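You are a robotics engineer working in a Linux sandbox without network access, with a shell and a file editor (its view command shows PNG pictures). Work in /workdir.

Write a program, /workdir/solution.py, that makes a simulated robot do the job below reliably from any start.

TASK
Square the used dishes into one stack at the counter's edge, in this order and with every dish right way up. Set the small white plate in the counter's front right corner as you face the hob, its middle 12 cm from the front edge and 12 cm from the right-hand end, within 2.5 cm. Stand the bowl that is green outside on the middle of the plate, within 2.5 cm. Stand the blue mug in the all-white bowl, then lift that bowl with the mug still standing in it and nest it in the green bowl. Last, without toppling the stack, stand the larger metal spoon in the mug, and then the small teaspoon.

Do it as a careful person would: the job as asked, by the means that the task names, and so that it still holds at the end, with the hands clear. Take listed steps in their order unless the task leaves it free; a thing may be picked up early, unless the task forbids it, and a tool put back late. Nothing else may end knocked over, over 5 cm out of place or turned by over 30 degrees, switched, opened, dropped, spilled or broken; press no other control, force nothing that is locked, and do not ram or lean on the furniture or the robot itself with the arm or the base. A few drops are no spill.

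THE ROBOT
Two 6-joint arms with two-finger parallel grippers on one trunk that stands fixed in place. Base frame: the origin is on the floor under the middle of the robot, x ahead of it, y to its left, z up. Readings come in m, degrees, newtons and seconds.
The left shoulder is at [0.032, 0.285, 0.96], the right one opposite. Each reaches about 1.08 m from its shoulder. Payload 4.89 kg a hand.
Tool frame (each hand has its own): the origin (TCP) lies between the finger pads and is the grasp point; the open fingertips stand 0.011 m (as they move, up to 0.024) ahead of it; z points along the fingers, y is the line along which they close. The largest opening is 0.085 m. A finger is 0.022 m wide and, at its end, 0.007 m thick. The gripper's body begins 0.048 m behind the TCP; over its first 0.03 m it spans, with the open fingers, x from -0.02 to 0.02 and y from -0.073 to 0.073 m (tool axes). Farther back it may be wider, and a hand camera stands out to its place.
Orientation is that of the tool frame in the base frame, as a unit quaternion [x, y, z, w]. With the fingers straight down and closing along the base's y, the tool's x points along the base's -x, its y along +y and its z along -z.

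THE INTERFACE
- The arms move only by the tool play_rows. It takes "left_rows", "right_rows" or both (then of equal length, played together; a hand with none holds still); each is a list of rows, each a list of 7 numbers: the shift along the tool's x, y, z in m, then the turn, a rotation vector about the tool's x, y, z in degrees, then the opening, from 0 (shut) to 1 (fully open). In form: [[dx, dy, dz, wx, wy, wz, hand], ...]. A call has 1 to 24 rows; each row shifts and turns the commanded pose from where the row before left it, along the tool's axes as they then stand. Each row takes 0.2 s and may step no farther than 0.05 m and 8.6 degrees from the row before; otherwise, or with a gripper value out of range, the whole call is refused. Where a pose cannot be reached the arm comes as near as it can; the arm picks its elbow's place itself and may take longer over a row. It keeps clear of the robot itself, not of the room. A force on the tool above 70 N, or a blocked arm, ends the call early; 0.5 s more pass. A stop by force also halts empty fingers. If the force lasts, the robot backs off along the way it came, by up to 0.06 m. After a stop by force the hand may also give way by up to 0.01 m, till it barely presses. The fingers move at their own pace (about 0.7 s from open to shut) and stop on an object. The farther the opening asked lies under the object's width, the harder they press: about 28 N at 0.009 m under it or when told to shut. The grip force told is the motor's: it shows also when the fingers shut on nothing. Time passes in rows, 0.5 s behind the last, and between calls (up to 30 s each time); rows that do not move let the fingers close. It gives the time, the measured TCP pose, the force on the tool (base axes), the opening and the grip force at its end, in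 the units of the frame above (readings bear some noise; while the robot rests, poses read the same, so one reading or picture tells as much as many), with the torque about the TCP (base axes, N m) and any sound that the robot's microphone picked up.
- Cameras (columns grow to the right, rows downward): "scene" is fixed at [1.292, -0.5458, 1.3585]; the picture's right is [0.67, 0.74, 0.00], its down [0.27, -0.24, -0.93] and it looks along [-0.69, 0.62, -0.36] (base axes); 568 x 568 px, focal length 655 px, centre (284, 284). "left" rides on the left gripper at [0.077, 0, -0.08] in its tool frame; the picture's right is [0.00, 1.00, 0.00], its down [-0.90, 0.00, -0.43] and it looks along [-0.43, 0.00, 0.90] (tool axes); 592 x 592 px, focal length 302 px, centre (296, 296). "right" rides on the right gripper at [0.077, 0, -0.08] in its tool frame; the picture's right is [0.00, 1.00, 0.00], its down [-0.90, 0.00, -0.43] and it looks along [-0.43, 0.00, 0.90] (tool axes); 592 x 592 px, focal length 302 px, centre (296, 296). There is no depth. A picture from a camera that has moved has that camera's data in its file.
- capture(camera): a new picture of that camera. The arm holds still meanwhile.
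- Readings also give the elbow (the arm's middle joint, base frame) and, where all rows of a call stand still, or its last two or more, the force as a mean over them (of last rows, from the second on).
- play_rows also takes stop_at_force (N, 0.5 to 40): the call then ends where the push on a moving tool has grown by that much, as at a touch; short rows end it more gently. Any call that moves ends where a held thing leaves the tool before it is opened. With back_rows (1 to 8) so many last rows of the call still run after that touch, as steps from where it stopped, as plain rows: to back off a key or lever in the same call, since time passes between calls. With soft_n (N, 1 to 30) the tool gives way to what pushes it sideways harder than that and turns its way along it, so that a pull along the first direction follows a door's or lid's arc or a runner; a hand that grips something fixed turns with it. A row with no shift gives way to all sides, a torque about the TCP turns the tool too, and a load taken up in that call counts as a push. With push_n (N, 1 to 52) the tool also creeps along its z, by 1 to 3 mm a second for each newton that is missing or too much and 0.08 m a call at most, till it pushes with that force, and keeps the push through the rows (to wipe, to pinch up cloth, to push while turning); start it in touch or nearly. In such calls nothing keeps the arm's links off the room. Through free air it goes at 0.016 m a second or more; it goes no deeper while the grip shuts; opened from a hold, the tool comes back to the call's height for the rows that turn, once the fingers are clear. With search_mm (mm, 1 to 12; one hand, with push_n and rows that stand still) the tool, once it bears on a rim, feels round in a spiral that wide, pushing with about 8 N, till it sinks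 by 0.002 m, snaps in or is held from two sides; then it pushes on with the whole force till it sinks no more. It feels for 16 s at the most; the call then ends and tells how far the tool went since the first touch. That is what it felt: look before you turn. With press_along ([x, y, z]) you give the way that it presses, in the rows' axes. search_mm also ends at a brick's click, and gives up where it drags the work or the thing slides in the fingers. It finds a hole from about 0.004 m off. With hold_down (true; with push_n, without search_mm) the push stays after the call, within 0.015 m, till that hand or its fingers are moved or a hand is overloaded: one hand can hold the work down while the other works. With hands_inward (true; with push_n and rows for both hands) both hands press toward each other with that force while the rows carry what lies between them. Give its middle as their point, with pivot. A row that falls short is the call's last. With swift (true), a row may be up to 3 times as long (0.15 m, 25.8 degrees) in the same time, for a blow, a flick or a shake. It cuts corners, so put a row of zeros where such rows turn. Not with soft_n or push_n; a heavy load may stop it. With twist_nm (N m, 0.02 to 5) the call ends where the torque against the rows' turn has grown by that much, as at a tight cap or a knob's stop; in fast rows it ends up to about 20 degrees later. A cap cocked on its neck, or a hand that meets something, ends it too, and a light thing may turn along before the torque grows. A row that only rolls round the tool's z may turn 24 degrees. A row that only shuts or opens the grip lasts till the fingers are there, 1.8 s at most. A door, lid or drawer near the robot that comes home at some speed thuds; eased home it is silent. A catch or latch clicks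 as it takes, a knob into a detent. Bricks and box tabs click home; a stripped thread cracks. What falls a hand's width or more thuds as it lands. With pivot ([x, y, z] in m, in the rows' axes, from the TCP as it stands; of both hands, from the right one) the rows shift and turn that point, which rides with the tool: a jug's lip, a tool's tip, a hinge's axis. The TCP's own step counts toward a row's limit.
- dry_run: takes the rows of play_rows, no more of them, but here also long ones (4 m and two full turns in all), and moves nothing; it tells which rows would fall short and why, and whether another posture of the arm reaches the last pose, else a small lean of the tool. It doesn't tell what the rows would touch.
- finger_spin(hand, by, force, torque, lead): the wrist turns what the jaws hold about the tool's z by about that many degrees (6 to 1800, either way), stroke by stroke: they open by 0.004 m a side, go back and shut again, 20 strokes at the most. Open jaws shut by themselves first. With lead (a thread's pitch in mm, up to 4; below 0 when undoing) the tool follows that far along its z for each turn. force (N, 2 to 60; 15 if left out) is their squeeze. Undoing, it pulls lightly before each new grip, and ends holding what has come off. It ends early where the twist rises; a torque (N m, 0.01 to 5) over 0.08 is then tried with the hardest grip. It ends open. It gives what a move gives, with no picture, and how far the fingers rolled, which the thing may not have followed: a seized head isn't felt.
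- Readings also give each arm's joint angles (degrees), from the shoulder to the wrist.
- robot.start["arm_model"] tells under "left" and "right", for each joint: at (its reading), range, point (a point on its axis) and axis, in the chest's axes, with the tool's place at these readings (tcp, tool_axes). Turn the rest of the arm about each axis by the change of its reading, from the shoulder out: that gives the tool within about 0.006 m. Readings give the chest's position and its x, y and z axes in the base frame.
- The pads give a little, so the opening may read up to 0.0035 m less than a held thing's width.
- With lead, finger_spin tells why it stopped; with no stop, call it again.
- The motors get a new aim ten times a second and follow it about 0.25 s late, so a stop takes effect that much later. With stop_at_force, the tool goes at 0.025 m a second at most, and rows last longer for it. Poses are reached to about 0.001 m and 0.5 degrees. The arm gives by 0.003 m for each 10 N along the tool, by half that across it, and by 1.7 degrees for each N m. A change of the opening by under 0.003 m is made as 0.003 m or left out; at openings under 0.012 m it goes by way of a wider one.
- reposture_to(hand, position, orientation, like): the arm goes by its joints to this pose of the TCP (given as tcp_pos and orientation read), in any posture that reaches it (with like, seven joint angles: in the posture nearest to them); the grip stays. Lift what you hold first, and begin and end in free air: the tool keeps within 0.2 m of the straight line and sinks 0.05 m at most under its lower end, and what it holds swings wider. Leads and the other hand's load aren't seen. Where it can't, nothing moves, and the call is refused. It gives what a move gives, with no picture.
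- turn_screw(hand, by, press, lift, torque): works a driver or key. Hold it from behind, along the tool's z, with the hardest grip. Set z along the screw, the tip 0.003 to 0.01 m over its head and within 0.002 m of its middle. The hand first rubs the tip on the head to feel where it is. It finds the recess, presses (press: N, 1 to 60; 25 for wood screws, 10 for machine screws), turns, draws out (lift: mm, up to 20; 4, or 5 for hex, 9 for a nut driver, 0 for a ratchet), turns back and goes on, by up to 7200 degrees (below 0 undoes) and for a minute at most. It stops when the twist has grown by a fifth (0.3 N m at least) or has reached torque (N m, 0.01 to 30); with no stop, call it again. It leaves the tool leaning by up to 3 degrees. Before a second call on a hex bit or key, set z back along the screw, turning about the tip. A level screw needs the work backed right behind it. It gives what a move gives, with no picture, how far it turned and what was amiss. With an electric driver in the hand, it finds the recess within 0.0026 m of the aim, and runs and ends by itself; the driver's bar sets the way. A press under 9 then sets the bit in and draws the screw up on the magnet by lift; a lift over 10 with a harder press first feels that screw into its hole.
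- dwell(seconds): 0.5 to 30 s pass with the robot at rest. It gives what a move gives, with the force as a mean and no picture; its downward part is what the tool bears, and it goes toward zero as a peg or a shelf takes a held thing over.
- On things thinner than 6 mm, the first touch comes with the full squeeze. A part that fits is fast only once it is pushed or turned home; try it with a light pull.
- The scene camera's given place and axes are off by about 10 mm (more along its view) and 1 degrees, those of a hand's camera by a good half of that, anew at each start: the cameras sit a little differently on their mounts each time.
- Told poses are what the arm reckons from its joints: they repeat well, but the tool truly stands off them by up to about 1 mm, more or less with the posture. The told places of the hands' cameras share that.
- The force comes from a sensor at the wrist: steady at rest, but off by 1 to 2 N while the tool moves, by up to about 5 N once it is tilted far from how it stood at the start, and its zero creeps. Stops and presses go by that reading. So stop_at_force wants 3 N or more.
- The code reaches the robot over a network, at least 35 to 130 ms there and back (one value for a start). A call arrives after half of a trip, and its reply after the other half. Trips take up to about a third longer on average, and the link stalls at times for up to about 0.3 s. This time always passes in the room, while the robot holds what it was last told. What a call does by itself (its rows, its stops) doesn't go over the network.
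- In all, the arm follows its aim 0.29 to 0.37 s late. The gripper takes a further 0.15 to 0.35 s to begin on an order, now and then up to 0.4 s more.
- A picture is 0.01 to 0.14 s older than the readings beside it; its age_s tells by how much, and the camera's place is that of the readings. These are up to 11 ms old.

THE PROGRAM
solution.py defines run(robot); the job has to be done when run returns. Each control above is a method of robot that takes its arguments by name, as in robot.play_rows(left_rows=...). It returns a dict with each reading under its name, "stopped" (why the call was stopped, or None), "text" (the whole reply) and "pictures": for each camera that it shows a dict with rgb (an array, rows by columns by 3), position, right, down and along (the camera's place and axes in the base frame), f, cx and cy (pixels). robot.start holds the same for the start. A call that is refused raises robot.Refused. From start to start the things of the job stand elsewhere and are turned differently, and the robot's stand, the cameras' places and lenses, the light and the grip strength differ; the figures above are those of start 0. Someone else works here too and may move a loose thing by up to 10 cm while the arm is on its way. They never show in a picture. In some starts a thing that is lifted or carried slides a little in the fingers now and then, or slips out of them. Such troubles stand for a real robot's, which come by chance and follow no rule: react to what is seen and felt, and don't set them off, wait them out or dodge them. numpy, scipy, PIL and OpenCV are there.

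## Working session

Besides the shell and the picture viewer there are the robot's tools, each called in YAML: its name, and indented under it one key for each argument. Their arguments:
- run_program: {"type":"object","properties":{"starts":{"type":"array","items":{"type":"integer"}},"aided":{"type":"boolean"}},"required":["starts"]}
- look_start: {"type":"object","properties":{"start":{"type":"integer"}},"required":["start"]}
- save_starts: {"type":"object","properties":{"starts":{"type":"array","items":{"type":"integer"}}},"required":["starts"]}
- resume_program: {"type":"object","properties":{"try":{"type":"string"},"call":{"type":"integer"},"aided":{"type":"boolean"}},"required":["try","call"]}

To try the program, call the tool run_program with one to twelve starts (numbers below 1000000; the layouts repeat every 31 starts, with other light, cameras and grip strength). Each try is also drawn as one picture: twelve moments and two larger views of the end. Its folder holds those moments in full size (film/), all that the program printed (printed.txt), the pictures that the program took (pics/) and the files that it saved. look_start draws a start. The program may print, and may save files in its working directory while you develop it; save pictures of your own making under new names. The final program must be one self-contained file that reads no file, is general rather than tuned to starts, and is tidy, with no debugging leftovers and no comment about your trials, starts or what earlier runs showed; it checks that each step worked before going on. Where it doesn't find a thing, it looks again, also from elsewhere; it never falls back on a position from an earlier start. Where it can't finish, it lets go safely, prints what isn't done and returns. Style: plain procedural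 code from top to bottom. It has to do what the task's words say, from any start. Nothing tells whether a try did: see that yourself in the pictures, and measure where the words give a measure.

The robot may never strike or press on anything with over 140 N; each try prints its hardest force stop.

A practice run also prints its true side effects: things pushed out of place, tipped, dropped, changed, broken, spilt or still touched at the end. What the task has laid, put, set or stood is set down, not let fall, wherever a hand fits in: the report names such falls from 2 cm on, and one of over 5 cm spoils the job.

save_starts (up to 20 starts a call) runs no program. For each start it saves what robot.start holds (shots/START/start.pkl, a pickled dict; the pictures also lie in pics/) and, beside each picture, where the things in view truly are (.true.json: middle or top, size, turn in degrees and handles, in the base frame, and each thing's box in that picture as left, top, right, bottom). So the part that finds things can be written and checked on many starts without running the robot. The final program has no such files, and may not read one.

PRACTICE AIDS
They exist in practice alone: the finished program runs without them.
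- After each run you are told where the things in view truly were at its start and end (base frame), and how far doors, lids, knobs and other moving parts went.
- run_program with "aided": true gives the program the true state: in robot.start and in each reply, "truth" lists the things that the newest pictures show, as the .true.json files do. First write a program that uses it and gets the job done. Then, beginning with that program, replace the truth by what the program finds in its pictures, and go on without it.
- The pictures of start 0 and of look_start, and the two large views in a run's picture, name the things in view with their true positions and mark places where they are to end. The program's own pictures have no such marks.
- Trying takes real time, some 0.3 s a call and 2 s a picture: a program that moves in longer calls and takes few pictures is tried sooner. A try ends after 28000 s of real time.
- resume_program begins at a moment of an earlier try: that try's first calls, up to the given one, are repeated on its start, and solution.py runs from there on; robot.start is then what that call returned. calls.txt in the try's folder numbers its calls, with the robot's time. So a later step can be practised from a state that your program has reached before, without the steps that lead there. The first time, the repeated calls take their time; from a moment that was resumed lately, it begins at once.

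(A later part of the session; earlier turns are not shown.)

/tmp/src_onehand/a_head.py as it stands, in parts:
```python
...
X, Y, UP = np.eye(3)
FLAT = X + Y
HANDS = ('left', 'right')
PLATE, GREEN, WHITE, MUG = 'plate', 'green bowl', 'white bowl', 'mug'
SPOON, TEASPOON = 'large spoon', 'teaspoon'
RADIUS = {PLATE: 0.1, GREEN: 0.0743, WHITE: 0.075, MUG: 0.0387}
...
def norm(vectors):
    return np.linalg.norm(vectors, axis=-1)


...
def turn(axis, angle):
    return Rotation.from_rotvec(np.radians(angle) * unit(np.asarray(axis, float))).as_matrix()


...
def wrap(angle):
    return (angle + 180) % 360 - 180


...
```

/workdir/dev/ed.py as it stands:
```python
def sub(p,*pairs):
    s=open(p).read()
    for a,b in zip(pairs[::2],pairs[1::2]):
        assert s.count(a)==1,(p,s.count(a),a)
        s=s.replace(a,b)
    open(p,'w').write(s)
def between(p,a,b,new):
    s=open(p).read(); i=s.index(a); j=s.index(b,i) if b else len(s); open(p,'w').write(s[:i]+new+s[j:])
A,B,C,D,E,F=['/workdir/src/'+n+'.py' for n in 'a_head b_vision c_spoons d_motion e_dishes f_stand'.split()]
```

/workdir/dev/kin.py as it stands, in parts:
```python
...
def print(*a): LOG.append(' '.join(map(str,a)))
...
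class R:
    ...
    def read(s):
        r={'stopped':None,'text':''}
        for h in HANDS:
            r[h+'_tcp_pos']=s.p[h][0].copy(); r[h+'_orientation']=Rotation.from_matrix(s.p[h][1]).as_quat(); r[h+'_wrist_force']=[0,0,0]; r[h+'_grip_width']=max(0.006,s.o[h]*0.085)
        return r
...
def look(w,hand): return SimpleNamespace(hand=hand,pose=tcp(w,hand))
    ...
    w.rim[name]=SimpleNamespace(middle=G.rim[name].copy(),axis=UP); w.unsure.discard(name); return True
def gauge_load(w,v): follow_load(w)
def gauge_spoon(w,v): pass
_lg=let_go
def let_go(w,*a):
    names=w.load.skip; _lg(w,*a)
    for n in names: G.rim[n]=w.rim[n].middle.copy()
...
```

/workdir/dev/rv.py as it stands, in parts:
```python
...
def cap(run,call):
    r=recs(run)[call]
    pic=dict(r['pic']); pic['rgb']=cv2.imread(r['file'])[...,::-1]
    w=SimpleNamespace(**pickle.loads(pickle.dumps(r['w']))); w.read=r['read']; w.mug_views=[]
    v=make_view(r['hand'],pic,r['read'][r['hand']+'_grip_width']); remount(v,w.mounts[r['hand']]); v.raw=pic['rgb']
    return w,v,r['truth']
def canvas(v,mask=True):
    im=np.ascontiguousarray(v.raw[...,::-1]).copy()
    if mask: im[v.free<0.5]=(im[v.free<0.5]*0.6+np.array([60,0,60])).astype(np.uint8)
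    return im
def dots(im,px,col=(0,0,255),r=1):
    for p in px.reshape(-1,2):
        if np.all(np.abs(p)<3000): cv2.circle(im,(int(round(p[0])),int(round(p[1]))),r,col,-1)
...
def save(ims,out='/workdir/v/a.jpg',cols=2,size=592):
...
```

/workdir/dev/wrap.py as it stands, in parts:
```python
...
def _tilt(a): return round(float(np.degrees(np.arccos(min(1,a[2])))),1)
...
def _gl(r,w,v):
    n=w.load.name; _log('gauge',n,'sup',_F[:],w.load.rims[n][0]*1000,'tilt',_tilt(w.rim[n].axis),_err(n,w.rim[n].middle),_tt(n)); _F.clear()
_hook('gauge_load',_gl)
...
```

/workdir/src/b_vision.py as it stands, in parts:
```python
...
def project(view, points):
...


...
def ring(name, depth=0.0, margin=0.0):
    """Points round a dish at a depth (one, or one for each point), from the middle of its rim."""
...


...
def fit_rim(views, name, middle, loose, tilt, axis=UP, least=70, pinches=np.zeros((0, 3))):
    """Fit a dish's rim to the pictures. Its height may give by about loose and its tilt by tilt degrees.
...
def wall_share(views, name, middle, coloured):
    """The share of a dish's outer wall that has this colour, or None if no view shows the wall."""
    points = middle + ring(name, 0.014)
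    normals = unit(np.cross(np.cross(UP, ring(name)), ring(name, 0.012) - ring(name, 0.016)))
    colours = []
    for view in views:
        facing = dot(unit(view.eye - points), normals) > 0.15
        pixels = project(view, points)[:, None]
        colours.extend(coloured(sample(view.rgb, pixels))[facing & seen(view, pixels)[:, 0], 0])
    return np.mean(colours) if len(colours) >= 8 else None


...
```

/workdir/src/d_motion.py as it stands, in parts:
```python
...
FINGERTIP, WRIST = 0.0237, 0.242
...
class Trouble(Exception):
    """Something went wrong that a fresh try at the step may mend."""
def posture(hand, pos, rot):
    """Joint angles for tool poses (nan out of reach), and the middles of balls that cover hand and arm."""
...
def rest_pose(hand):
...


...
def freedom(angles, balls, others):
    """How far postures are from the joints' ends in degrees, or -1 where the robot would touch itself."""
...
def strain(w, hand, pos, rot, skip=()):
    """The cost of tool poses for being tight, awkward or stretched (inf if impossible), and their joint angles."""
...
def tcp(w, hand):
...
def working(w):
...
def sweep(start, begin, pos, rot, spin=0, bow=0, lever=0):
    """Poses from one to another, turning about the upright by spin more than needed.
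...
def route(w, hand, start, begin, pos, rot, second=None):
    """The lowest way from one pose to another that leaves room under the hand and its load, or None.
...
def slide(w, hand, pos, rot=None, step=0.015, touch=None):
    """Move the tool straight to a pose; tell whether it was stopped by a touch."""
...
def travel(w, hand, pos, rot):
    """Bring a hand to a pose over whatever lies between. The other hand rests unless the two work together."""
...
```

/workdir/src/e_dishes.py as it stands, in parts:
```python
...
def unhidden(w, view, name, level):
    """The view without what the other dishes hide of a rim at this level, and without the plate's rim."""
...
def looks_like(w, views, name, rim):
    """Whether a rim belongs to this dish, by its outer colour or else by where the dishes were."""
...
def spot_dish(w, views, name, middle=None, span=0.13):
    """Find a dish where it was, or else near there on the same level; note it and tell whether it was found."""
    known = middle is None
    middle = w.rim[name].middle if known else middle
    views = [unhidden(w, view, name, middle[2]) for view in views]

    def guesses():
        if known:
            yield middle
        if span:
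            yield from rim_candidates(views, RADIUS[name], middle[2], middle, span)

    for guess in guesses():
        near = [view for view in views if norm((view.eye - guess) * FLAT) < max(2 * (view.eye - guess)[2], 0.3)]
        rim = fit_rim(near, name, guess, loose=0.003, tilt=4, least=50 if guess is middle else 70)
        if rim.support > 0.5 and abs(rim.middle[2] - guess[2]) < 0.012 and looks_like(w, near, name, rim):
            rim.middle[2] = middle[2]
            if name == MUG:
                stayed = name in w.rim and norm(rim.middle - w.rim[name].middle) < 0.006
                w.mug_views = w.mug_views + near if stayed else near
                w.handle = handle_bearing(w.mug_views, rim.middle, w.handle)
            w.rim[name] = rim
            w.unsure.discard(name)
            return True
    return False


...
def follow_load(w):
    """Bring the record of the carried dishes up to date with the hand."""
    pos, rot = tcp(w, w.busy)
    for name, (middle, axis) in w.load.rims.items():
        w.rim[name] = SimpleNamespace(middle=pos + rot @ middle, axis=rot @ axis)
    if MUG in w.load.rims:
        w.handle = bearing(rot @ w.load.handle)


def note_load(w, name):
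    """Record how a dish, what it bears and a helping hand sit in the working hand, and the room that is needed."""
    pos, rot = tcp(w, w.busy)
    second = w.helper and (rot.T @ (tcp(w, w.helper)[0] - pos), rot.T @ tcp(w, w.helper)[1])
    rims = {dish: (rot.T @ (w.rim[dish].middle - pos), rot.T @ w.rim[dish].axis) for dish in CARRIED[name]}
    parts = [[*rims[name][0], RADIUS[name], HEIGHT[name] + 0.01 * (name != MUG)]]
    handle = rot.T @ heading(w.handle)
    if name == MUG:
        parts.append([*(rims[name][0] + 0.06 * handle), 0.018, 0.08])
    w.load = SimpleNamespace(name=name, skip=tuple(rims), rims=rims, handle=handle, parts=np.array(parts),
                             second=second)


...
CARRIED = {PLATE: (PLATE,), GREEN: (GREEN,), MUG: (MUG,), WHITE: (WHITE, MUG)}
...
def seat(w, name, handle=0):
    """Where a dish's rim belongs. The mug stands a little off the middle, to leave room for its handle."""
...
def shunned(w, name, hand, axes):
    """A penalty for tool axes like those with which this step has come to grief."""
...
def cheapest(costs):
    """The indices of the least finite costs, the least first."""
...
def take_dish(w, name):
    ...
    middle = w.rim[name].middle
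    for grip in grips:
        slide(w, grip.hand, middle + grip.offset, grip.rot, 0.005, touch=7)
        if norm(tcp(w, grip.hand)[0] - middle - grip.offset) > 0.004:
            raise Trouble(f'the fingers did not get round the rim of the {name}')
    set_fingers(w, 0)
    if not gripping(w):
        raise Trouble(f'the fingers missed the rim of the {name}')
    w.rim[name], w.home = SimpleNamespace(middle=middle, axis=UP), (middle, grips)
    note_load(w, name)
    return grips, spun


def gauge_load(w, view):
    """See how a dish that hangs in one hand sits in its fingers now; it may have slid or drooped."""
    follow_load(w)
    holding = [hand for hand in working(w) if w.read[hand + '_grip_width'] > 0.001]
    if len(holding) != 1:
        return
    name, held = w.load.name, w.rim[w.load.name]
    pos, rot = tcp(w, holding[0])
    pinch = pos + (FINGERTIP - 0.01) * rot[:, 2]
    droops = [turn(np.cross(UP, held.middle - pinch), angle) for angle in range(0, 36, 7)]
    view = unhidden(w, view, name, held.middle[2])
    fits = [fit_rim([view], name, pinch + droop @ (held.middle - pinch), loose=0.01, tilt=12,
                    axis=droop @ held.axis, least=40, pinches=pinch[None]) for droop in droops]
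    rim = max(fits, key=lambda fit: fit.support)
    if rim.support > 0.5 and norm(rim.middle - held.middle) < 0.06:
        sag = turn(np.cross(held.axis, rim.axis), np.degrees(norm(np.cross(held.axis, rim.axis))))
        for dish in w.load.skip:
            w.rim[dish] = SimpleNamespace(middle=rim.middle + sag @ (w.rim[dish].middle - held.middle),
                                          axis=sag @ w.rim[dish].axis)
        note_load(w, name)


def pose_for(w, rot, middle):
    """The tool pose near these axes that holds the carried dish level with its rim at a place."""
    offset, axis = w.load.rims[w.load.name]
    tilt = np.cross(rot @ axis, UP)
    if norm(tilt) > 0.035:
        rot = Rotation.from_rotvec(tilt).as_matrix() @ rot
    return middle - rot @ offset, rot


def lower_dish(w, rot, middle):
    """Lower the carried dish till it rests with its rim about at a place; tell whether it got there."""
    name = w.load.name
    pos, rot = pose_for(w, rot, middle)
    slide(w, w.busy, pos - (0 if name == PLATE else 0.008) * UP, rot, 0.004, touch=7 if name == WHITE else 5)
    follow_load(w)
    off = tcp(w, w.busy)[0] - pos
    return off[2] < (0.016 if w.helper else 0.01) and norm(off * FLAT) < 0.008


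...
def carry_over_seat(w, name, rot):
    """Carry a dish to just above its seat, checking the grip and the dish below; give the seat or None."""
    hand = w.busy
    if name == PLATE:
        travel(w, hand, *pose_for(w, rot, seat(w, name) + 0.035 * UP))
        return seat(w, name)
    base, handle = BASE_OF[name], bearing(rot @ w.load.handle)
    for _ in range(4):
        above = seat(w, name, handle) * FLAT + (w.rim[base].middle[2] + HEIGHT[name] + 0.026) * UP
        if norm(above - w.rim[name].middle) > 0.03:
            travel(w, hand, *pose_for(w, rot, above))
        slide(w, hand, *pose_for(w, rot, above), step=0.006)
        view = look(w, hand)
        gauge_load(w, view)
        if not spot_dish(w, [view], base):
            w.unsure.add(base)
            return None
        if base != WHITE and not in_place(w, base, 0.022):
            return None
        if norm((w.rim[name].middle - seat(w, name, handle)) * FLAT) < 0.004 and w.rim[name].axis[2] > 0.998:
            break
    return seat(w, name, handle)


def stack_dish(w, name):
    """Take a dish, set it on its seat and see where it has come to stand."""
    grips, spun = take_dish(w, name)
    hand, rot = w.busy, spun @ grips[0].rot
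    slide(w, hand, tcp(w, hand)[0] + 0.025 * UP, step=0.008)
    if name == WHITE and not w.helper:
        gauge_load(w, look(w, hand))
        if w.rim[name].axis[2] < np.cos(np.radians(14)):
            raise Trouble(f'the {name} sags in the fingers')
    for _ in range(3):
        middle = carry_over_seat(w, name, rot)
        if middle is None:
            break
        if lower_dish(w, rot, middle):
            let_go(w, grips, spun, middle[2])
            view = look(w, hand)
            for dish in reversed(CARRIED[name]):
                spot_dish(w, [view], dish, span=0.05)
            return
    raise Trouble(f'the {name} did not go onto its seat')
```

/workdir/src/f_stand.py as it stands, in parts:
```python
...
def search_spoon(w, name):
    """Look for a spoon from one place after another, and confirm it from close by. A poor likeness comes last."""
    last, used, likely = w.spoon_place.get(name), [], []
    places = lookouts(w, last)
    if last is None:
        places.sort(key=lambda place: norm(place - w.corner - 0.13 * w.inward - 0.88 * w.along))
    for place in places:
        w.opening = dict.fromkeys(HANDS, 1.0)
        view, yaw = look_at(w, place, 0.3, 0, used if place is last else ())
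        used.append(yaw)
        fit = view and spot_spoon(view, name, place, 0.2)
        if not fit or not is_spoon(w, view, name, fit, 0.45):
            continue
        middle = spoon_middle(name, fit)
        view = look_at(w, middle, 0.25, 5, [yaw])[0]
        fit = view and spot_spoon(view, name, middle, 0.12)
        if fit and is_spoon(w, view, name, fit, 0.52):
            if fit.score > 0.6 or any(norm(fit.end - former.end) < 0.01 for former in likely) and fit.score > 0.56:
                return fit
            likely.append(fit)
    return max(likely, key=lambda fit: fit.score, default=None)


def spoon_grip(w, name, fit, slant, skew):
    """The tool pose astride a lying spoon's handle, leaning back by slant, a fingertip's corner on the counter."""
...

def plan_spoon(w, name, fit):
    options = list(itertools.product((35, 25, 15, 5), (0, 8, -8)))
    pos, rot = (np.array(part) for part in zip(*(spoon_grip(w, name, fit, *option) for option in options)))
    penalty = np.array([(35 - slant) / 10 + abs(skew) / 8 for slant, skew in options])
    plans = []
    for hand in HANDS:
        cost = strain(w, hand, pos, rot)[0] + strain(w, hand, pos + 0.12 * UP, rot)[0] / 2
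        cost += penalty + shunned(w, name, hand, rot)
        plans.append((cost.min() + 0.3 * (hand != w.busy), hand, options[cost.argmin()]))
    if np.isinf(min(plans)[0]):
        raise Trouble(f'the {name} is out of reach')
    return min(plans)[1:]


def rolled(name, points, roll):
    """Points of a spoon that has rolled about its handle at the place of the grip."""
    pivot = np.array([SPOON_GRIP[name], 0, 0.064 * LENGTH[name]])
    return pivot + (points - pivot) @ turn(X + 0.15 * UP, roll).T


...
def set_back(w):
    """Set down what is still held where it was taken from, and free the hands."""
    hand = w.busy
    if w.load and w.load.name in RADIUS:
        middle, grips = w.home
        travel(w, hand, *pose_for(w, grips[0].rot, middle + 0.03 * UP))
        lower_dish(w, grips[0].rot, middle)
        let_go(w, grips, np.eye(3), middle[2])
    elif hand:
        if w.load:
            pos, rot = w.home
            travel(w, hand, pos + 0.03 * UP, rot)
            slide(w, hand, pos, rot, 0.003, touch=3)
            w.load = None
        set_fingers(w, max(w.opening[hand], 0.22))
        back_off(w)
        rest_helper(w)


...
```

run_program:
  starts: [39,42,45,46,47,48,49,50]
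  aided: true

```text
start 39: the program ran to its end; ended at 495 s after 209 calls; force stops 0; side effects: none; picture: runs/033_start39/film.png
truly, at the start (base frame, m): side plate middle [0.551, -0.148, 0.92], turned 173.0 degrees; counter front strip top [0.535, 0.7, 0.91], turned -90.0 degrees; scrap bowl middle [0.7, 0.14, 0.944], turned -90.0 degrees; mug middle [0.818, -0.279, 0.957], turned -149.0 degrees; cereal bowl middle [0.578, 0.332, 0.944], turned 84.0 degrees; spoon middle [0.512, 0.558, 0.919], turned 12.0 degrees; teaspoon middle [0.471, 0.45, 0.917], turned 178.0 degrees
truly, at the end (base frame, m): side plate middle [0.521, -0.275, 0.92], turned 172.0 degrees; counter front strip top [0.535, 0.7, 0.91], turned -90.0 degrees; scrap bowl middle [0.522, -0.273, 0.95], turned -90.0 degrees; mug middle [0.512, -0.28, 1.0], turned -137.0 degrees; cereal bowl middle [0.522, -0.27, 0.975], turned 84.0 degrees; spoon middle [0.537, -0.293, 1.034], turned 108.0 degrees; teaspoon middle [0.558, -0.274, 1.025], turned -168.0 degrees; back left knob middle [0.71, 0.89, 0.93], turned to 0.0 degrees (shut 0.0, open 240.0)
truly, parts that move: front right knob turns from 0 (shut) to 240 (open) degrees: 0 at the start, 0 to 0 on the way, 0 at the end; top utensil unit drawer slides from 0 (shut) to 475 (open) mm: 0 at the start, 0 to 0 on the way, 0 at the end; back right knob turns from 0 (shut) to 240 (open) degrees: 0 at the start, 0 to 0 on the way, 0 at the end; oven temperature dial turns from 0 (shut) to 260 (open) degrees: 0 at the start, 0 to 0 on the way, 0 at the end; warming knob turns from 0 (shut) to 240 (open) degrees: 0 at the start, 0 to 0 on the way, 0 at the end; back left knob turns from 0 (shut) to 240 (open)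 degrees: 0 at the start, 0 to 0 on the way, 0 at the end; oven mode dial turns from 0 (shut) to 270 (open) degrees: 0 at the start, 0 to 0 on the way, 0 at the end; oven door turns from 0 (shut) to 88 (open) degrees: -0 at the start, -0 to -0 on the way, -0 at the end
Trouble: the large spoon slipped out of the fingers.
The stack stands in the corner with both spoons in the mug.

start 42: the program ran to its end; ended at 554 s after 247 calls; force stops 0; side effects: none; picture: runs/033_start42/film.png
truly, at the start (base frame, m): side plate middle [0.51, -0.167, 0.92], turned 86.0 degrees; counter front strip top [0.535, 0.65, 0.91], turned -90.0 degrees; scrap bowl middle [0.7, 0.09, 0.944], turned -90.0 degrees; mug middle [0.701, -0.317, 0.957], turned -101.0 degrees; cereal bowl middle [0.491, 0.108, 0.944], turned 19.0 degrees; spoon middle [0.575, 0.545, 0.919], turned -138.0 degrees; teaspoon middle [0.507, 0.309, 0.917], turned 80.0 degrees; front right knob middle [0.71, 0.35, 0.93], turned to 0.0 degrees (shut 0.0, open 240.0)
truly, at the end (base frame, m): side plate middle [0.517, -0.323, 0.92], turned 88.0 degrees; counter front strip top [0.535, 0.65, 0.91], turned -90.0 degrees; scrap bowl middle [0.519, -0.325, 0.95], turned -121.0 degrees; mug middle [0.51, -0.334, 1.001], turned -145.0 degrees; cereal bowl middle [0.52, -0.326, 0.975], turned 20.0 degrees; spoon middle [0.512, -0.345, 1.036], turned 68.0 degrees; teaspoon middle [0.548, -0.345, 1.027], turned 175.0 degrees; back left knob middle [0.71, 0.84, 0.93], turned to 0.0 degrees (shut 0.0, open 240.0)
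truly, parts that move: front right knob turns from 0 (shut) to 240 (open) degrees: 0 at the start, 0 to 0 on the way, 0 at the end; back left knob turns from 0 (shut) to 240 (open) degrees: 0 at the start, 0 to 0 on the way, 0 at the end; back right knob turns from 0 (shut) to 240 (open) degrees: 0 at the start, 0 to 0 on the way, 0 at the end; top utensil unit drawer slides from 0 (shut) to 475 (open) mm: 0 at the start, 0 to 0 on the way, 0 at the end; oven temperature dial turns from 0 (shut) to 260 (open) degrees: 0 at the start, 0 to 0 on the way, 0 at the end; warming knob turns from 0 (shut) to 240 (open) degrees: 0 at the start, 0 to 0 on the way, 0 at the end; second utensil unit drawer slides from 0 (shut) to 475 (open) mm: 0 at the start, 0 to 0 on the way, 0 at the end; front left knob turns from 0 (shut) to 240 (open) degrees: 0 at the start, 0 to 0 on the way, 0 at the end
Trouble: the green bowl slipped out of the fingers.
Trouble: the green bowl does not stay put.
Trouble: the teaspoon is not seen in the mug.
The teaspoon went into the mug and is not on the counter: the other spoon hides its handle.
The stack stands in the corner with both spoons in the mug.

start 45: the program ran to its end; ended at 512 s after 212 calls; force stops 0; side effects: none; picture: runs/033_start45/film.png
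truly, at the start (base frame, m): side plate middle [0.529, -0.004, 0.92], turned 95.0 degrees; counter front strip top [0.585, 0.75, 0.91], turned -90.0 degrees; scrap bowl middle [0.767, 0.261, 0.944], turned 92.0 degrees; mug middle [0.764, -0.293, 0.957], turned -86.0 degrees; cereal bowl middle [0.518, 0.211, 0.944], turned -78.0 degrees; spoon middle [0.561, 0.646, 0.919], turned 138.0 degrees; teaspoon middle [0.5, 0.492, 0.917], turned 166.0 degrees
truly, at the end (base frame, m): side plate middle [0.571, -0.224, 0.92], turned 96.0 degrees; counter front strip top [0.585, 0.75, 0.91], turned -90.0 degrees; scrap bowl middle [0.574, -0.225, 0.95], turned 91.0 degrees; mug middle [0.587, -0.228, 1.001], turned -26.0 degrees; cereal bowl middle [0.576, -0.223, 0.975], turned -79.0 degrees; spoon middle [0.602, -0.226, 1.039], turned 150.0 degrees; teaspoon middle [0.594, -0.236, 1.029], turned -152.0 degrees
truly, parts that move: front right knob turns from 0 (shut) to 240 (open) degrees: 0 at the start, 0 to 0 on the way, 0 at the end; back right knob turns from 0 (shut) to 240 (open) degrees: 0 at the start, 0 to 0 on the way, 0 at the end; oven temperature dial turns from 0 (shut) to 260 (open) degrees: 0 at the start, 0 to 0 on the way, 0 at the end; warming knob turns from 0 (shut) to 240 (open) degrees: 0 at the start, 0 to 0 on the way, 0 at the end; store cupboard door turns from 0 (shut) to 108 (open) degrees: 0 at the start, 0 to 0 on the way, 0 at the end; top utensil unit drawer slides from 0 (shut) to 475 (open) mm: 0 at the start, 0 to 0 on the way, 0 at the end; second utensil unit drawer slides from 0 (shut) to 475 (open) mm: 0 at the start, 0 to 0 on the way, 0 at the end; back left knob turns from 0 (shut) to 240 (open) degrees: 0 at the start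, 0 to 0 on the way, 0 at the end
Trouble: the teaspoon is not seen in the mug.
The teaspoon went into the mug and is not on the counter: the other spoon hides its handle.
The stack stands in the corner with both spoons in the mug.

start 46: the program ran to its end; ended at 524 s after 202 calls; force stops 0; side effects: none; picture: runs/033_start46/film.png
truly, at the start (base frame, m): side plate middle [0.523, -0.052, 0.92], turned 2.0 degrees; counter front strip top [0.535, 0.7, 0.91], turned -90.0 degrees; scrap bowl middle [0.685, 0.208, 0.944], turned -3.0 degrees; mug middle [0.696, -0.231, 0.957], turned 178.0 degrees; cereal bowl middle [0.515, 0.2, 0.944], turned -90.0 degrees; spoon middle [0.536, 0.603, 0.919], turned -116.0 degrees; teaspoon middle [0.508, 0.337, 0.917], turned 9.0 degrees; front right knob middle [0.71, 0.4, 0.93], turned to 0.0 degrees (shut 0.0, open 240.0); back right knob middle [0.71, 0.51, 0.93], turned to 0.0 degrees (shut 0.0, open 240.0)
truly, at the end (base frame, m): side plate middle [0.52, -0.277, 0.92], turned 2.0 degrees; counter front strip top [0.535, 0.7, 0.91], turned -90.0 degrees; mug middle [0.509, -0.278, 1.001], turned 172.0 degrees; cereal bowl middle [0.522, -0.277, 0.975], turned -90.0 degrees; spoon middle [0.516, -0.314, 1.034], turned 72.0 degrees; teaspoon middle [0.542, -0.312, 1.025], turned 103.0 degrees; oven mode dial middle [0.393, 0.87, 0.816], turned to 0.0 degrees (shut 0.0, open 270.0)
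truly, parts that move: front right knob turns from 0 (shut) to 240 (open) degrees: 0 at the start, 0 to 0 on the way, 0 at the end; back right knob turns from 0 (shut) to 240 (open) degrees: 0 at the start, 0 to 0 on the way, 0 at the end; oven mode dial turns from 0 (shut) to 270 (open) degrees: 0 at the start, 0 to 0 on the way, 0 at the end; top utensil unit drawer slides from 0 (shut) to 475 (open) mm: 0 at the start, 0 to 0 on the way, 0 at the end; oven temperature dial turns from 0 (shut) to 260 (open) degrees: 0 at the start, 0 to 0 on the way, 0 at the end; warming knob turns from 0 (shut) to 240 (open) degrees: 0 at the start, 0 to 0 on the way, 0 at the end; back left knob turns from 0 (shut) to 240 (open) degrees: 0 at the start, 0 to 0 on the way, 0 at the end; store cupboard door turns from 0 (shut) to 108 (open) degrees: 0 at the start, 0 to 0 on the way, 0 at the end
Trouble: the right arm has no way to go.
Trouble: the right arm has no way to go.
Trouble: the right arm has no way to go.
Trouble: the right arm has no way to go.
The stack stands in the corner with both spoons in the mug.

start 47: the program ran to its end; ended at 382 s after 159 calls; force stops 0; side effects: none; picture: runs/033_start47/film.png
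truly, at the start (base frame, m): side plate middle [0.502, -0.098, 0.92], turned 79.0 degrees; counter front strip top [0.535, 0.7, 0.91], turned -90.0 degrees; scrap bowl middle [0.691, 0.177, 0.944], turned -94.0 degrees; mug middle [0.722, -0.235, 0.957], turned 164.0 degrees; cereal bowl middle [0.515, 0.2, 0.944], turned -90.0 degrees; spoon middle [0.632, 0.497, 0.919], turned -67.0 degrees; teaspoon middle [0.524, 0.308, 0.917], turned 5.0 degrees
truly, at the end (base frame, m): side plate middle [0.522, -0.276, 0.92], turned 79.0 degrees; counter front strip top [0.535, 0.7, 0.91], turned -90.0 degrees; scrap bowl middle [0.523, -0.275, 0.95], turned -92.0 degrees; mug middle [0.511, -0.272, 1.0], turned 169.0 degrees; cereal bowl middle [0.525, -0.274, 0.975], turned -91.0 degrees; spoon middle [0.518, -0.302, 1.033], turned 65.0 degrees; teaspoon middle [0.546, -0.305, 1.025], turned 128.0 degrees
truly, parts that move: front right knob turns from 0 (shut) to 240 (open) degrees: 0 at the start, 0 to 0 on the way, 0 at the end; top utensil unit drawer slides from 0 (shut) to 475 (open) mm: 0 at the start, 0 to 0 on the way, 0 at the end; back right knob turns from 0 (shut) to 240 (open) degrees: 0 at the start, 0 to 0 on the way, 0 at the end; oven temperature dial turns from 0 (shut) to 260 (open) degrees: 0 at the start, 0 to 0 on the way, 0 at the end; warming knob turns from 0 (shut) to 240 (open) degrees: 0 at the start, 0 to 0 on the way, 0 at the end; back left knob turns from 0 (shut) to 240 (open) degrees: 0 at the start, 0 to 0 on the way, 0 at the end
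Trouble: the large spoon slipped out of the fingers.
The stack stands in the corner with both spoons in the mug.

start 48: the program ran to its end; ended at 355 s after 145 calls; force stops 0; side effects: none; picture: runs/033_start48/film.png
truly, at the start (base frame, m): side plate middle [0.531, -0.062, 0.92], turned 97.0 degrees; counter front strip top [0.535, 0.7, 0.91], turned -90.0 degrees; scrap bowl middle [0.687, 0.169, 0.944], turned 90.0 degrees; mug middle [0.911, -0.291, 0.957], turned -17.0 degrees; cereal bowl middle [0.515, 0.2, 0.944], turned -90.0 degrees; spoon middle [0.455, 0.477, 0.919], turned -84.0 degrees; teaspoon middle [0.645, 0.458, 0.917], turned 89.0 degrees; front right knob middle [0.71, 0.4, 0.93], turned to 0.0 degrees (shut 0.0, open 240.0)
truly, at the end (base frame, m): side plate middle [0.519, -0.274, 0.92], turned 98.0 degrees; counter front strip top [0.535, 0.7, 0.91], turned -90.0 degrees; scrap bowl middle [0.52, -0.274, 0.95], turned 91.0 degrees; mug middle [0.535, -0.28, 1.001], turned -25.0 degrees; cereal bowl middle [0.524, -0.275, 0.975], turned -88.0 degrees; spoon middle [0.548, -0.276, 1.038], turned 157.0 degrees; teaspoon middle [0.536, -0.297, 1.031], turned -179.0 degrees
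truly, parts that move: front right knob turns from 0 (shut) to 240 (open) degrees: 0 at the start, 0 to 0 on the way, 0 at the end; oven mode dial turns from 0 (shut) to 270 (open) degrees: 0 at the start, 0 to 0 on the way, 0 at the end; back left knob turns from 0 (shut) to 240 (open) degrees: 0 at the start, 0 to 0 on the way, 0 at the end; top utensil unit drawer slides from 0 (shut) to 475 (open) mm: 0 at the start, 0 to 0 on the way, 0 at the end; back right knob turns from 0 (shut) to 240 (open) degrees: 0 at the start, 0 to 0 on the way, 0 at the end; oven temperature dial turns from 0 (shut) to 260 (open) degrees: 0 at the start, 0 to 0 on the way, 0 at the end; warming knob turns from 0 (shut) to 240 (open) degrees: 0 at the start, 0 to 0 on the way, 0 at the end; store cupboard door turns from 0 (shut) to 108 (open) degrees: 0 at the start, 0 to 0 on the way, 0 at the end
The stack stands in the corner with both spoons in the mug.

start 49: the program ran to its end; ended at 364 s after 144 calls; force stops 0; side effects: none; picture: runs/033_start49/film.png
truly, at the start (base frame, m): side plate middle [0.535, -0.02, 0.92], turned -90.0 degrees; counter front strip top [0.535, 0.7, 0.91], turned -90.0 degrees; scrap bowl middle [0.7, 0.14, 0.944], turned -90.0 degrees; mug middle [0.841, -0.325, 0.957], turned -39.0 degrees; cereal bowl middle [0.515, 0.2, 0.944], turned -90.0 degrees; spoon middle [0.568, 0.504, 0.919], turned 36.0 degrees; teaspoon middle [0.415, 0.459, 0.917], turned 92.0 degrees; front right knob middle [0.71, 0.4, 0.93], turned to 0.0 degrees (shut 0.0, open 240.0); back right knob middle [0.71, 0.51, 0.93], turned to 0.0 degrees (shut 0.0, open 240.0)
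truly, at the end (base frame, m): side plate middle [0.518, -0.275, 0.92], turned -90.0 degrees; counter front strip top [0.535, 0.7, 0.91], turned -90.0 degrees; scrap bowl middle [0.518, -0.277, 0.95], turned -90.0 degrees; mug middle [0.532, -0.279, 1.001], turned -23.0 degrees; cereal bowl middle [0.52, -0.274, 0.975], turned -87.0 degrees; spoon middle [0.544, -0.27, 1.037], turned 168.0 degrees; teaspoon middle [0.533, -0.294, 1.031], turned -175.0 degrees
truly, parts that move: front right knob turns from 0 (shut) to 240 (open) degrees: 0 at the start, 0 to 0 on the way, 0 at the end; back right knob turns from 0 (shut) to 240 (open) degrees: 0 at the start, 0 to 0 on the way, 0 at the end; oven temperature dial turns from 0 (shut) to 260 (open) degrees: 0 at the start, 0 to 0 on the way, 0 at the end; warming knob turns from 0 (shut) to 240 (open) degrees: 0 at the start, 0 to 0 on the way, 0 at the end; second utensil unit drawer slides from 0 (shut) to 475 (open) mm: 0 at the start, 0 to 0 on the way, 0 at the end; back left knob turns from 0 (shut) to 240 (open) degrees: 0 at the start, 0 to 0 on the way, 0 at the end; top utensil unit drawer slides from 0 (shut) to 475 (open) mm: 0 at the start, 0 to 0 on the way, 0 at the end
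The stack stands in the corner with both spoons in the mug.

start 50: the program ran to its end; ended at 425 s after 218 calls; force stops 0; side effects: none; picture: runs/033_start50/film.png
truly, at the start (base frame, m): side plate middle [0.535, -0.02, 0.92], turned -90.0 degrees; counter front strip top [0.535, 0.7, 0.91], turned -90.0 degrees; scrap bowl middle [0.7, 0.14, 0.944], turned -90.0 degrees; mug middle [0.732, -0.332, 0.957], turned 176.0 degrees; cereal bowl middle [0.515, 0.2, 0.944], turned -90.0 degrees; spoon middle [0.449, 0.582, 0.919], turned -83.0 degrees; teaspoon middle [0.655, 0.522, 0.917], turned 78.0 degrees
truly, at the end (base frame, m): side plate middle [0.521, -0.276, 0.92], turned -90.0 degrees; counter front strip top [0.535, 0.7, 0.91], turned -90.0 degrees; scrap bowl middle [0.529, -0.262, 0.95], turned -90.0 degrees; mug middle [0.732, -0.332, 0.957], turned 176.0 degrees; cereal bowl middle [0.515, 0.2, 0.944], turned -90.0 degrees; spoon middle [0.449, 0.582, 0.919], turned -83.0 degrees; teaspoon middle [0.655, 0.522, 0.917], turned 78.0 degrees
truly, parts that move: front right knob turns from 0 (shut) to 240 (open) degrees: 0 at the start, 0 to 0 on the way, 0 at the end; top utensil unit drawer slides from 0 (shut) to 475 (open) mm: 0 at the start, 0 to 0 on the way, 0 at the end; back right knob turns from 0 (shut) to 240 (open) degrees: 0 at the start, 0 to 0 on the way, 0 at the end; oven temperature dial turns from 0 (shut) to 260 (open) degrees: 0 at the start, 0 to 0 on the way, 0 at the end; warming knob turns from 0 (shut) to 240 (open) degrees: 0 at the start, 0 to 0 on the way, 0 at the end
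Trouble: the green bowl slipped out of the fingers.
Trouble: the green bowl does not stay put.
Trouble: the green bowl does not stay put.
Trouble: the green bowl does not stay put.
Trouble: the green bowl does not stay put.
Trouble: the green bowl does not stay put.
Not done: the green bowl on the plate; the mug in the white bowl; the white bowl in the green bowl; the large spoon in the mug; the teaspoon in the mug.
```

```bash
cd /workdir; awk '/PLAN green/{f=1} f{print}' runs/033_start50/log.txt | cut -c1-165 | sed -n '7,32p'; echo ======; grep -B7 -A3 -m1 "PRINT" runs/033_start46/log.txt | cut -c1-165; grep -n "PLAN\|PRINT\|route none" runs/033_start46/log.txt | cut -c1-120 | head -30
```

```text
[43]    . right n7 [0.6649, 0.0763, 1.0065] F [0.1, -0.8, -3.1] w 0.0036 gf 35.3 
[43] route right zmax 1.039 zmed 1.033 n 34
[44]    . right n24 [0.4896, -0.3217, 1.0231] F [0.2, -0.7, -1.9] w 0.0043 gf 36.8 
[45]    . right n2 [0.4819, -0.3398, 1.0243] F [0.3, -0.4, -2.5] w 0.0043 gf 37.2 
[46]    . right n4 [0.4827, -0.3403, 1.0266] F [0.1, -0.8, -2.7] w 0.0043 gf 37.1 
[47] gauge green bowl sup [0.34, 0.34, 0.36, 0.97, 0.33, 0.45] [-0.5 59.7 54.1] tilt 14.0 err[3.5 4.2 2.6] T(yaw -89 tilt 14)
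[47] spot plate True sup [1.0] [ 521.5 -276.8  930.6] tilt 0.5 err[ 0.5 -0.8  0.6] T(yaw -90 tilt 0) 
[48]    . right n13 [0.481, -0.3458, 1.036] F [0.3, -1.2, -2.3] w 0.0052 gf 37.9 
[49] gauge green bowl sup [0.35, 0.29, 0.86, 0.26, 0.0, 0.0] [-0.7 49.1 66.4] tilt 13.8 err[2.8 3.1 2.6] T(yaw -90 tilt 13)
[49] spot plate True sup [1.0] [ 521.6 -276.7  930.6] tilt 0.5 err[ 0.6 -0.7  0.6] T(yaw -90 tilt 0) 
[50]    . right n12 [0.48, -0.3479, 1.034] F [0.5, -1.6, 1.7] w 0.0 gf 32.2 in row 12 (right hand): the held thing left the tool; the commanded pose is now th
[50] PRINT Trouble: the green bowl slipped out of the fingers.
[51]    . right n3 [0.48, -0.3479, 1.034] F [0.6, -1.4, 2.0] w 0.0188 gf 0.0 
[54] MOVED scrap bowl [ 518. -282.  972.] -> [ 529. -262.  950.] tilt 0
[54] spot green bowl False sup [0.0] [ 521.9 -277.4  978.6] tilt 0.0 err[ -7.1 -15.4  -5.4] T(yaw -90 tilt 0) 
[54] spot green bowl True sup [1.0] [ 530.9 -260.9  984.6] tilt 0.8 err[1.9 1.1 0.6] T(yaw -90 tilt 0) 
[54] PLAN green bowl [('right', -110, 160)] spin 0 handle 176
[56] spot green bowl True sup [1.0] [ 530.7 -261.2  984.6] tilt 0.6 err[1.7 0.8 0.6] T(yaw -90 tilt 0) 
[57]    . right n15 [0.5005, -0.3442, 1.0295] F [-0.4, -1.1, 0.4] w 0.0267 gf 0.1 
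[58] spot green bowl False sup [0.96, 0.96, 0.3] [ 530.7 -261.2  984.6] tilt 0.6 err[1.7 0.8 0.6] T(yaw -90 tilt 0) 
[60] spot green bowl True sup [1.0] [ 530.8 -261.9  984.6] tilt 0.8 err[1.8 0.1 0.6] T(yaw -90 tilt 0) 
[60] PLAN green bowl [('right', -110, 160)] spin 0 handle 176
[62] spot green bowl True sup [1.0] [ 530.5 -261.3  984.6] tilt 0.6 err[1.5 0.7 0.6] T(yaw -90 tilt 0) 
[63]    . right n14 [0.5, -0.3454, 1.0298] F [0.1, -0.4, 0.9] w 0.0267 gf 0.1 
[64] spot green bowl False sup [0.96, 0.96, 0.18] [ 530.5 -261.3  984.6] tilt 0.6 err[1.5 0.7 0.6] T(yaw -90 tilt 0) 
[66] spot green bowl True sup [1.0] [ 531.  -262.   984.6] tilt 0.9 err[2.  0.  0.6] T(yaw -90 tilt 0) 
======
[131] spoon teaspoon False score 0.37 [665.4 602.6 911. ] yaw 78  
[133] spoon teaspoon True score 0.76 [437.8 325.5 911. ] yaw 9 [-1.  -0.7] T(yaw 9 tilt 0)
[135] spoon teaspoon True score 0.77 [438.2 326.5 911. ] yaw 8 [-0.5 -0.5] T(yaw 9 tilt 0)
[135] PLAN teaspoon ('right', (35, 0))
[136] route none right [ 482.2  332.9 1036.7]
[137]    . right n5 [0.3196, -0.7554, 1.1984] F [0.3, -0.3, -0.3] w 0.0251 gf 0.1 
[138] route none right [ 482.2  332.9 1036.7]
[138] PRINT Trouble: the right arm has no way to go.
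[139]    . right n3 [0.5526, -0.0007, 1.1592] F [0.2, -0.1, 0.2] w 0.0251 gf 0.1 
[143] spoon teaspoon True score 0.78 [437.9 326.2 911. ] yaw 8 [-0.8 -0.5] T(yaw 9 tilt 0)
[145] spoon teaspoon True score 0.77 [437.9 325.9 911. ] yaw 8 [-0.8 -0.8] T(yaw 9 tilt 0)
7:[23] PLAN plate [('right', -80, -170)] spin 0 handle 180
20:[36] PLAN green bowl [('right', -120, 150)] spin 0 handle 180
37:[52] PLAN mug [('right', -110, 160)] spin 0 handle 180
54:[68] PLAN white bowl [('right', -80, -170), ('left', 100, -170)] spin 0 handle 176
84:[96] PLAN large spoon ('left', (35, 0))
90:[104] PLAN large spoon ('left', (35, 0))
98:[112] PLAN upright -110
118:[135] PLAN teaspoon ('right', (35, 0))
119:[136] route none right [ 482.2  332.9 1036.7]
121:[138] route none right [ 482.2  332.9 1036.7]
122:[138] PRINT Trouble: the right arm has no way to go.
126:[145] PLAN teaspoon ('right', (35, 0))
127:[146] route none right [ 481.9  332.4 1036.7]
129:[148] route none right [ 481.9  332.4 1036.7]
130:[148] PRINT Trouble: the right arm has no way to go.
134:[155] PLAN teaspoon ('right', (35, 0))
135:[156] route none right [ 482.   332.6 1036.7]
137:[158] route none right [ 482.   332.6 1036.7]
138:[158] PRINT Trouble: the right arm has no way to go.
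145:[171] PLAN teaspoon ('right', (35, 0))
146:[172] route none right [ 481.9  332.9 1036.7]
148:[174] route none right [ 481.9  332.9 1036.7]
149:[174] PRINT Trouble: the right arm has no way to go.
153:[181] PLAN teaspoon ('left', (35, 8))
161:[189] PLAN upright -60
176:[202] PRINT The stack stands in the corner with both spoons in the mug.
```

```bash
cd /workdir; cat > /tmp/t.py <<'E'
exec(open('/workdir/dev/rv.py').read())
w,v,T=cap('033_start50',58)
rim=fit_rim([v],GREEN,w.rim[GREEN].middle,loose=0.003,tilt=4,least=50); print(rim.middle*1000,rim.support,wall_share([unhidden(w,v,GREEN,rim.middle[2])],GREEN,rim.middle,is_green))
im=canvas(v); dots(im,project(v,rim.middle+ring(GREEN,0.014))); save([im],cols=1,size=450)
w,v,T=cap('033_start46',135); print(w.busy)
fit=SimpleNamespace(end=np.array([438.2,326.5,911])/1000,yaw=8)
pos,rot=spoon_grip(w,TEASPOON,fit,35,0)
for h in HANDS: print(h,strain(w,h,pos+0.1*UP,rot))
p,R=rest_pose('right')
for spin in (0,360,-360):
    P,A=sweep(p,R,pos+0.1*UP,rot,spin,0,0); a,b=posture('right',P,A); print(spin,freedom(a,b,posture('left',*rest_pose('left'))[1]).round(0)[::5], a[::12,5].round())
E
python3 /tmp/t.py; for n in "green bowl" mug; do echo $n; cat runs/02[3-9]*/log.txt runs/03*/log.txt | grep "gauge $n" | grep -o "tilt [0-9]*)" | sort -k2 -n | uniq -c | tr '\n' ' '; echo; done; awk '/PLAN green/{f=1} f{print}' runs/033_start42/log.txt | cut -c1-150 | sed -n '9,17p'
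```

```text
[ 530.3 -261.3  983.5] 0.9603960396039604 0.0
left
left (array(inf), array([  -5.6,  -22. ,  138.7,  151.7,   91.4, -178. ]))
right (array(inf), array([  59. ,   44.5,   55.6,  123.9,  116.5, -134.7]))
0 [56. 54. 54. 54. 57. 56. 54. 52. 50. 48. 41. 20.  2.  5. 20. 33.] [ -68.  -25.   22.   72.  125.  173. -149.]
360 [56. 54. 52. 49. 47. 45. 43. 41. 38. 36. 33. 31. 29. 28. 27. 29.] [ -68.  -79.  -78.  -75.  -81.  -98. -123.]
-360 [56. 55. 55. 56. 58. 59. 55. 51. 47. 23. -2. 30. 42. 39. 40. 44. 50. 57. 65. 61. 55. 51. 51. 37. 12.  0. 22.] [ -68.  -13.   42.  100.  171. -114.  -50.   -1.   45.  102.  163. -144.]
green bowl
     37 tilt 1)       5 tilt 2)       1 tilt 13)       1 tilt 14)       1 tilt 15) 
mug
      1 tilt 0)      23 tilt 1)      23 tilt 2) 
[44]    . right n24 [0.5265, -0.3741, 1.0252] F [-0.1, 0.2, -2.5] w 0.0056 gf 41.2 
[45]    . right n2 [0.5184, -0.3922, 1.0258] F [0.2, 0.2, -2.9] w 0.0056 gf 40.6 
[46]    . right n4 [0.5209, -0.3919, 1.0278] F [-0.7, -0.4, -3.8] w 0.0056 gf 40.5 
[47] gauge green bowl sup [0.32, 0.42, 0.46, 0.94, 0.4, 0.37] [-2.2 58.4 56.1] tilt 15.6 err[0.4 6.1 3.1] T(yaw -93 tilt 15)
[47] spot plate True sup [1.0] [ 517.6 -324.1  931.1] tilt 0.7 err[ 0.6 -1.1  1.1] T(yaw 88 tilt 0) 
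[47] route right zmax 1.057 zmed 1.041 n 7
[48]    . right n8 [0.5157, -0.4042, 1.038] F [-0.7, -0.1, 0.2] w 0.0 gf 33.3 in row 8 (right hand): the held thing left the tool; the commanded pose 
[48] PRINT Trouble: the green bowl slipped out of the fingers.
[49]    . right n3 [0.5155, -0.4039, 1.0378] F [-0.2, -0.5, 0.1] w 0.0189 gf 0.0 
```

View /workdir/v/a.jpg

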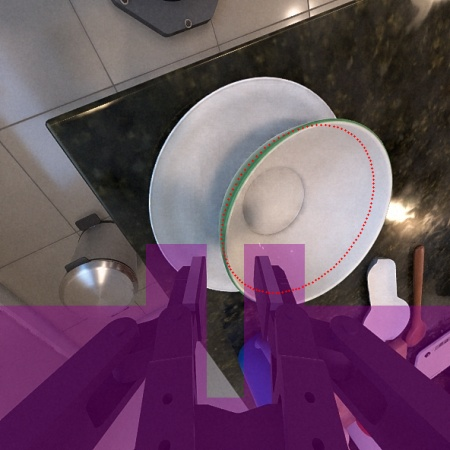

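```bash
cd /workdir; python3 - <<'E'
exec(open('/workdir/dev/ed.py').read())
sub(B,"normals) > 0.15","normals) > 0.22")
sub(E,"""        if rim.support > 0.5 and abs(rim.middle[2] - guess[2]) < 0.012 and looks_like(w, near, name, rim):
""","""        unmoved = known and norm(rim.middle - middle) < 0.006
        if (rim.support > 0.5 and abs(rim.middle[2] - guess[2]) < 0.012
                and (unmoved or looks_like(w, near, name, rim))):
""","""    for name, (middle, axis) in w.load.rims.items():
        w.rim[name] = SimpleNamespace(middle=pos + rot @ middle, axis=rot @ axis)
""","""    for name, middle in w.load.rims.items():
        w.rim[name] = SimpleNamespace(middle=pos + rot @ middle, axis=UP)
""","""    rims = {dish: (rot.T @ (w.rim[dish].middle - pos), rot.T @ w.rim[dish].axis) for dish in CARRIED[name]}
    parts = [[*rims[name][0], RADIUS""","""    rims = {dish: rot.T @ (w.rim[dish].middle - pos) for dish in CARRIED[name]}
    parts = [[*rims[name], RADIUS""","[*(rims[name][0] + 0.06 * handle)","[*(rims[name] + 0.06 * handle)",
"    w.rim[name], w.home = SimpleNamespace(middle=middle, axis=UP), (middle, grips)\n","    w.home = (middle, grips)\n")
between(E,"def gauge_load(","def let_go(",'''def gauge_load(w, view):
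    """See how far a dish that hangs in one hand has slid in its fingers, and tell by what angle it droops.

    It is recorded as upright, for it rights itself about the pinch when it is set down.
    """
    follow_load(w)
    holding = [hand for hand in working(w) if w.read[hand + '_grip_width'] > 0.001]
    if len(holding) != 1:
        return 0
    name, held = w.load.name, w.rim[w.load.name].middle
    pos, rot = tcp(w, holding[0])
    pinch = pos + (FINGERTIP - 0.01) * rot[:, 2]
    view = unhidden(w, view, name, held[2])
    fits = [fit_rim([view], name, pinch + sag @ (held - pinch), loose=0.01, tilt=12, axis=sag @ UP, least=40,
                    pinches=pinch[None])
            for sag in (turn(np.cross(UP, held - pinch), angle) for angle in range(0, 36, 7))]
    rim = max(fits, key=lambda fit: fit.support)
    if rim.support < 0.5 or norm(rim.middle - held) > 0.06:
        return 0
    droop = np.degrees(np.arctan2(norm(rim.axis * FLAT), rim.axis[2]))
    slid = pinch + turn(np.cross(rim.axis, UP), droop) @ (rim.middle - pinch) - held
    for dish in w.load.skip:
        w.rim[dish].middle = w.rim[dish].middle + slid
    note_load(w, name)
    w.load.parts[:, 4] += 0.1 * np.radians(droop)
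    return droop


def place_for(w, rot, middle):
    """Where the tool with these axes holds the carried dish with its rim at a place."""
    return middle - rot @ w.load.rims[w.load.name]


def lower_dish(w, rot, middle):
    """Lower the carried dish till it rests with its rim about at a place; tell whether it got there."""
    name, pos = w.load.name, place_for(w, rot, middle)
    slide(w, w.busy, pos - (0 if name == PLATE else 0.008) * UP, rot, 0.004, touch=7 if name == WHITE else 5)
    follow_load(w)
    off = tcp(w, w.busy)[0] - pos
    return off[2] < (0.016 if w.helper else 0.01) and norm(off * FLAT) < 0.008


''')
sub(E,"travel(w, hand, *pose_for(w, rot, seat(w, name) + 0.035 * UP))","travel(w, hand, place_for(w, rot, seat(w, name) + 0.035 * UP), rot)",
"travel(w, hand, *pose_for(w, rot, above))","travel(w, hand, place_for(w, rot, above), rot)",
"slide(w, hand, *pose_for(w, rot, above), step=0.006)","slide(w, hand, place_for(w, rot, above), rot, 0.006)",
" < 0.004 and w.rim[name].axis[2] > 0.998:"," < 0.004:",
"""    if name == WHITE and not w.helper:
        gauge_load(w, look(w, hand))
        if w.rim[name].axis[2] < np.cos(np.radians(14)):
            raise Trouble(f'the {name} sags in the fingers')
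""","""    if name == WHITE and not w.helper and gauge_load(w, look(w, hand)) > 14:
        raise Trouble(f'the {name} sags in the fingers')
""")
sub(F,"travel(w, hand, *pose_for(w, grips[0].rot, middle + 0.03 * UP))","travel(w, hand, place_for(w, grips[0].rot, middle + 0.03 * UP), grips[0].rot)",
"""        places.sort(key=lambda place: norm(place - w.corner - 0.13 * w.inward - 0.88 * w.along))
    for place in places:
""","""        places.sort(key=lambda place: norm(place - w.corner - 0.13 * w.inward - 0.88 * w.along))
    for place in places[:8] if w.maybe_hidden else places:
""","""    return max(likely, key=lambda fit: fit.score, default=None)
""","""    return None if w.maybe_hidden else max(likely, key=lambda fit: fit.score, default=None)
""",'''and confirm it from close by. A poor likeness comes last."""''','''and confirm it from close by.

    A poor likeness comes last. A spoon that may be hidden in the mug is only looked for round the stack.
    """''')
between(F,"def plan_spoon(","    options = list(",'''def plan_spoon(w, name, fit):
    """The hand, and the slant and skew of its tool, with which a spoon is taken most easily."""
''')
between(F,"    plans = []\n","def rolled(",'''    costs = np.array([strain(w, hand, pos, rot)[0] + strain(w, hand, pos + 0.12 * UP, rot)[0] / 2 + penalty
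                      + shunned(w, name, hand, rot) + 0.3 * (hand != w.busy) for hand in HANDS])
    plans = [(HANDS[hand], k) for hand, k in cheapest(costs)]
    if not plans:
        raise Trouble(f'the {name} is out of reach')
    direct = ((hand, k) for hand, k in plans if route(w, hand, *tcp(w, hand), pos[k] + 0.1 * UP, rot[k]))
    hand, k = next(direct, plans[0])
    return hand, options[k]


''')
s=open('/workdir/dev/wrap.py').read()
s=s.replace("w.load.rims[n][0]*1000,'tilt',_tilt(w.rim[n].axis),","w.load.rims[n]*1000,'droop %.1f'%r,"); open('/workdir/dev/wrap.py','w').write(s)
E
grep -n "pose_for\|rims\[" src/*.py dev/kin.py | cut -c1-140; grep -n "gauge_load" dev/kin.py | cut -c1-200; awk 'length>115{print FILENAME": "FNR": "length": "$0}' src/*.py; grep -n "PLAN" runs/033_start46/log.txt | sed -n 8,9p >/dev/null; sed -n '129,135p' runs/033_start46/log.txt >/dev/null; awk '/PLAN upright/{f=1} f{print}' runs/033_start46/log.txt | cut -c1-130 | sed -n '9,20p'
```

```text
src/e_dishes.py:125:    parts = [[*rims[name], RADIUS[name], HEIGHT[name] + 0.01 * (name != MUG)]]
src/e_dishes.py:128:        parts.append([*(rims[name] + 0.06 * handle), 0.018, 0.08])
src/e_dishes.py:337:    return middle - rot @ w.load.rims[w.load.name]
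51:def gauge_load(w,v): follow_load(w)
[118]    . left n22 [0.5267, -0.2892, 1.0815] F [1.4, 1.2, 1.6] w 0.0091 gf 43.8 in row 19 (left hand): TOUCH; the 
[119]    . left n3 [0.5267, -0.2893, 1.0816] F [1.8, 2.1, 0.9] w 0.0182 gf 0.1 
[124] MOVED spoon [ 527. -296. 1163.] -> [ 517. -318. 1036.] tilt 53
[124] spot mug True sup [0.97] [ 527.4 -286.2 1050.4] tilt 1.2 err[-0.4 -5.6  1.9] T(yaw 172 tilt 9) handle 168
[124] handles [248] T(yaw 71 tilt 53)  T(yaw 172 tilt 9)
[124] spot white bowl False sup [0.0] [ 521.6 -276.2 1010. ] tilt 0.5 err[-0.4  0.8  1. ] T(yaw -90 tilt 0) 
[124] spot plate False sup [0.0] [ 520.9 -276.2  931. ] tilt 0.3 err[0.9 0.8 1. ] T(yaw 2 tilt 0) 
[127] spoon teaspoon True score 0.47 [391.5 629.7 911. ] yaw 90 [-116.3  362.7] T(yaw 9 tilt 0)
[129] spoon teaspoon False score 0.39 [396.8 640.7 911. ] yaw 97  
[131] spoon teaspoon False score 0.37 [665.4 602.6 911. ] yaw 78  
[133] spoon teaspoon True score 0.76 [437.8 325.5 911. ] yaw 9 [-1.  -0.7] T(yaw 9 tilt 0)
[135] spoon teaspoon True score 0.77 [438.2 326.5 911. ] yaw 8 [-0.5 -0.5] T(yaw 9 tilt 0)
```

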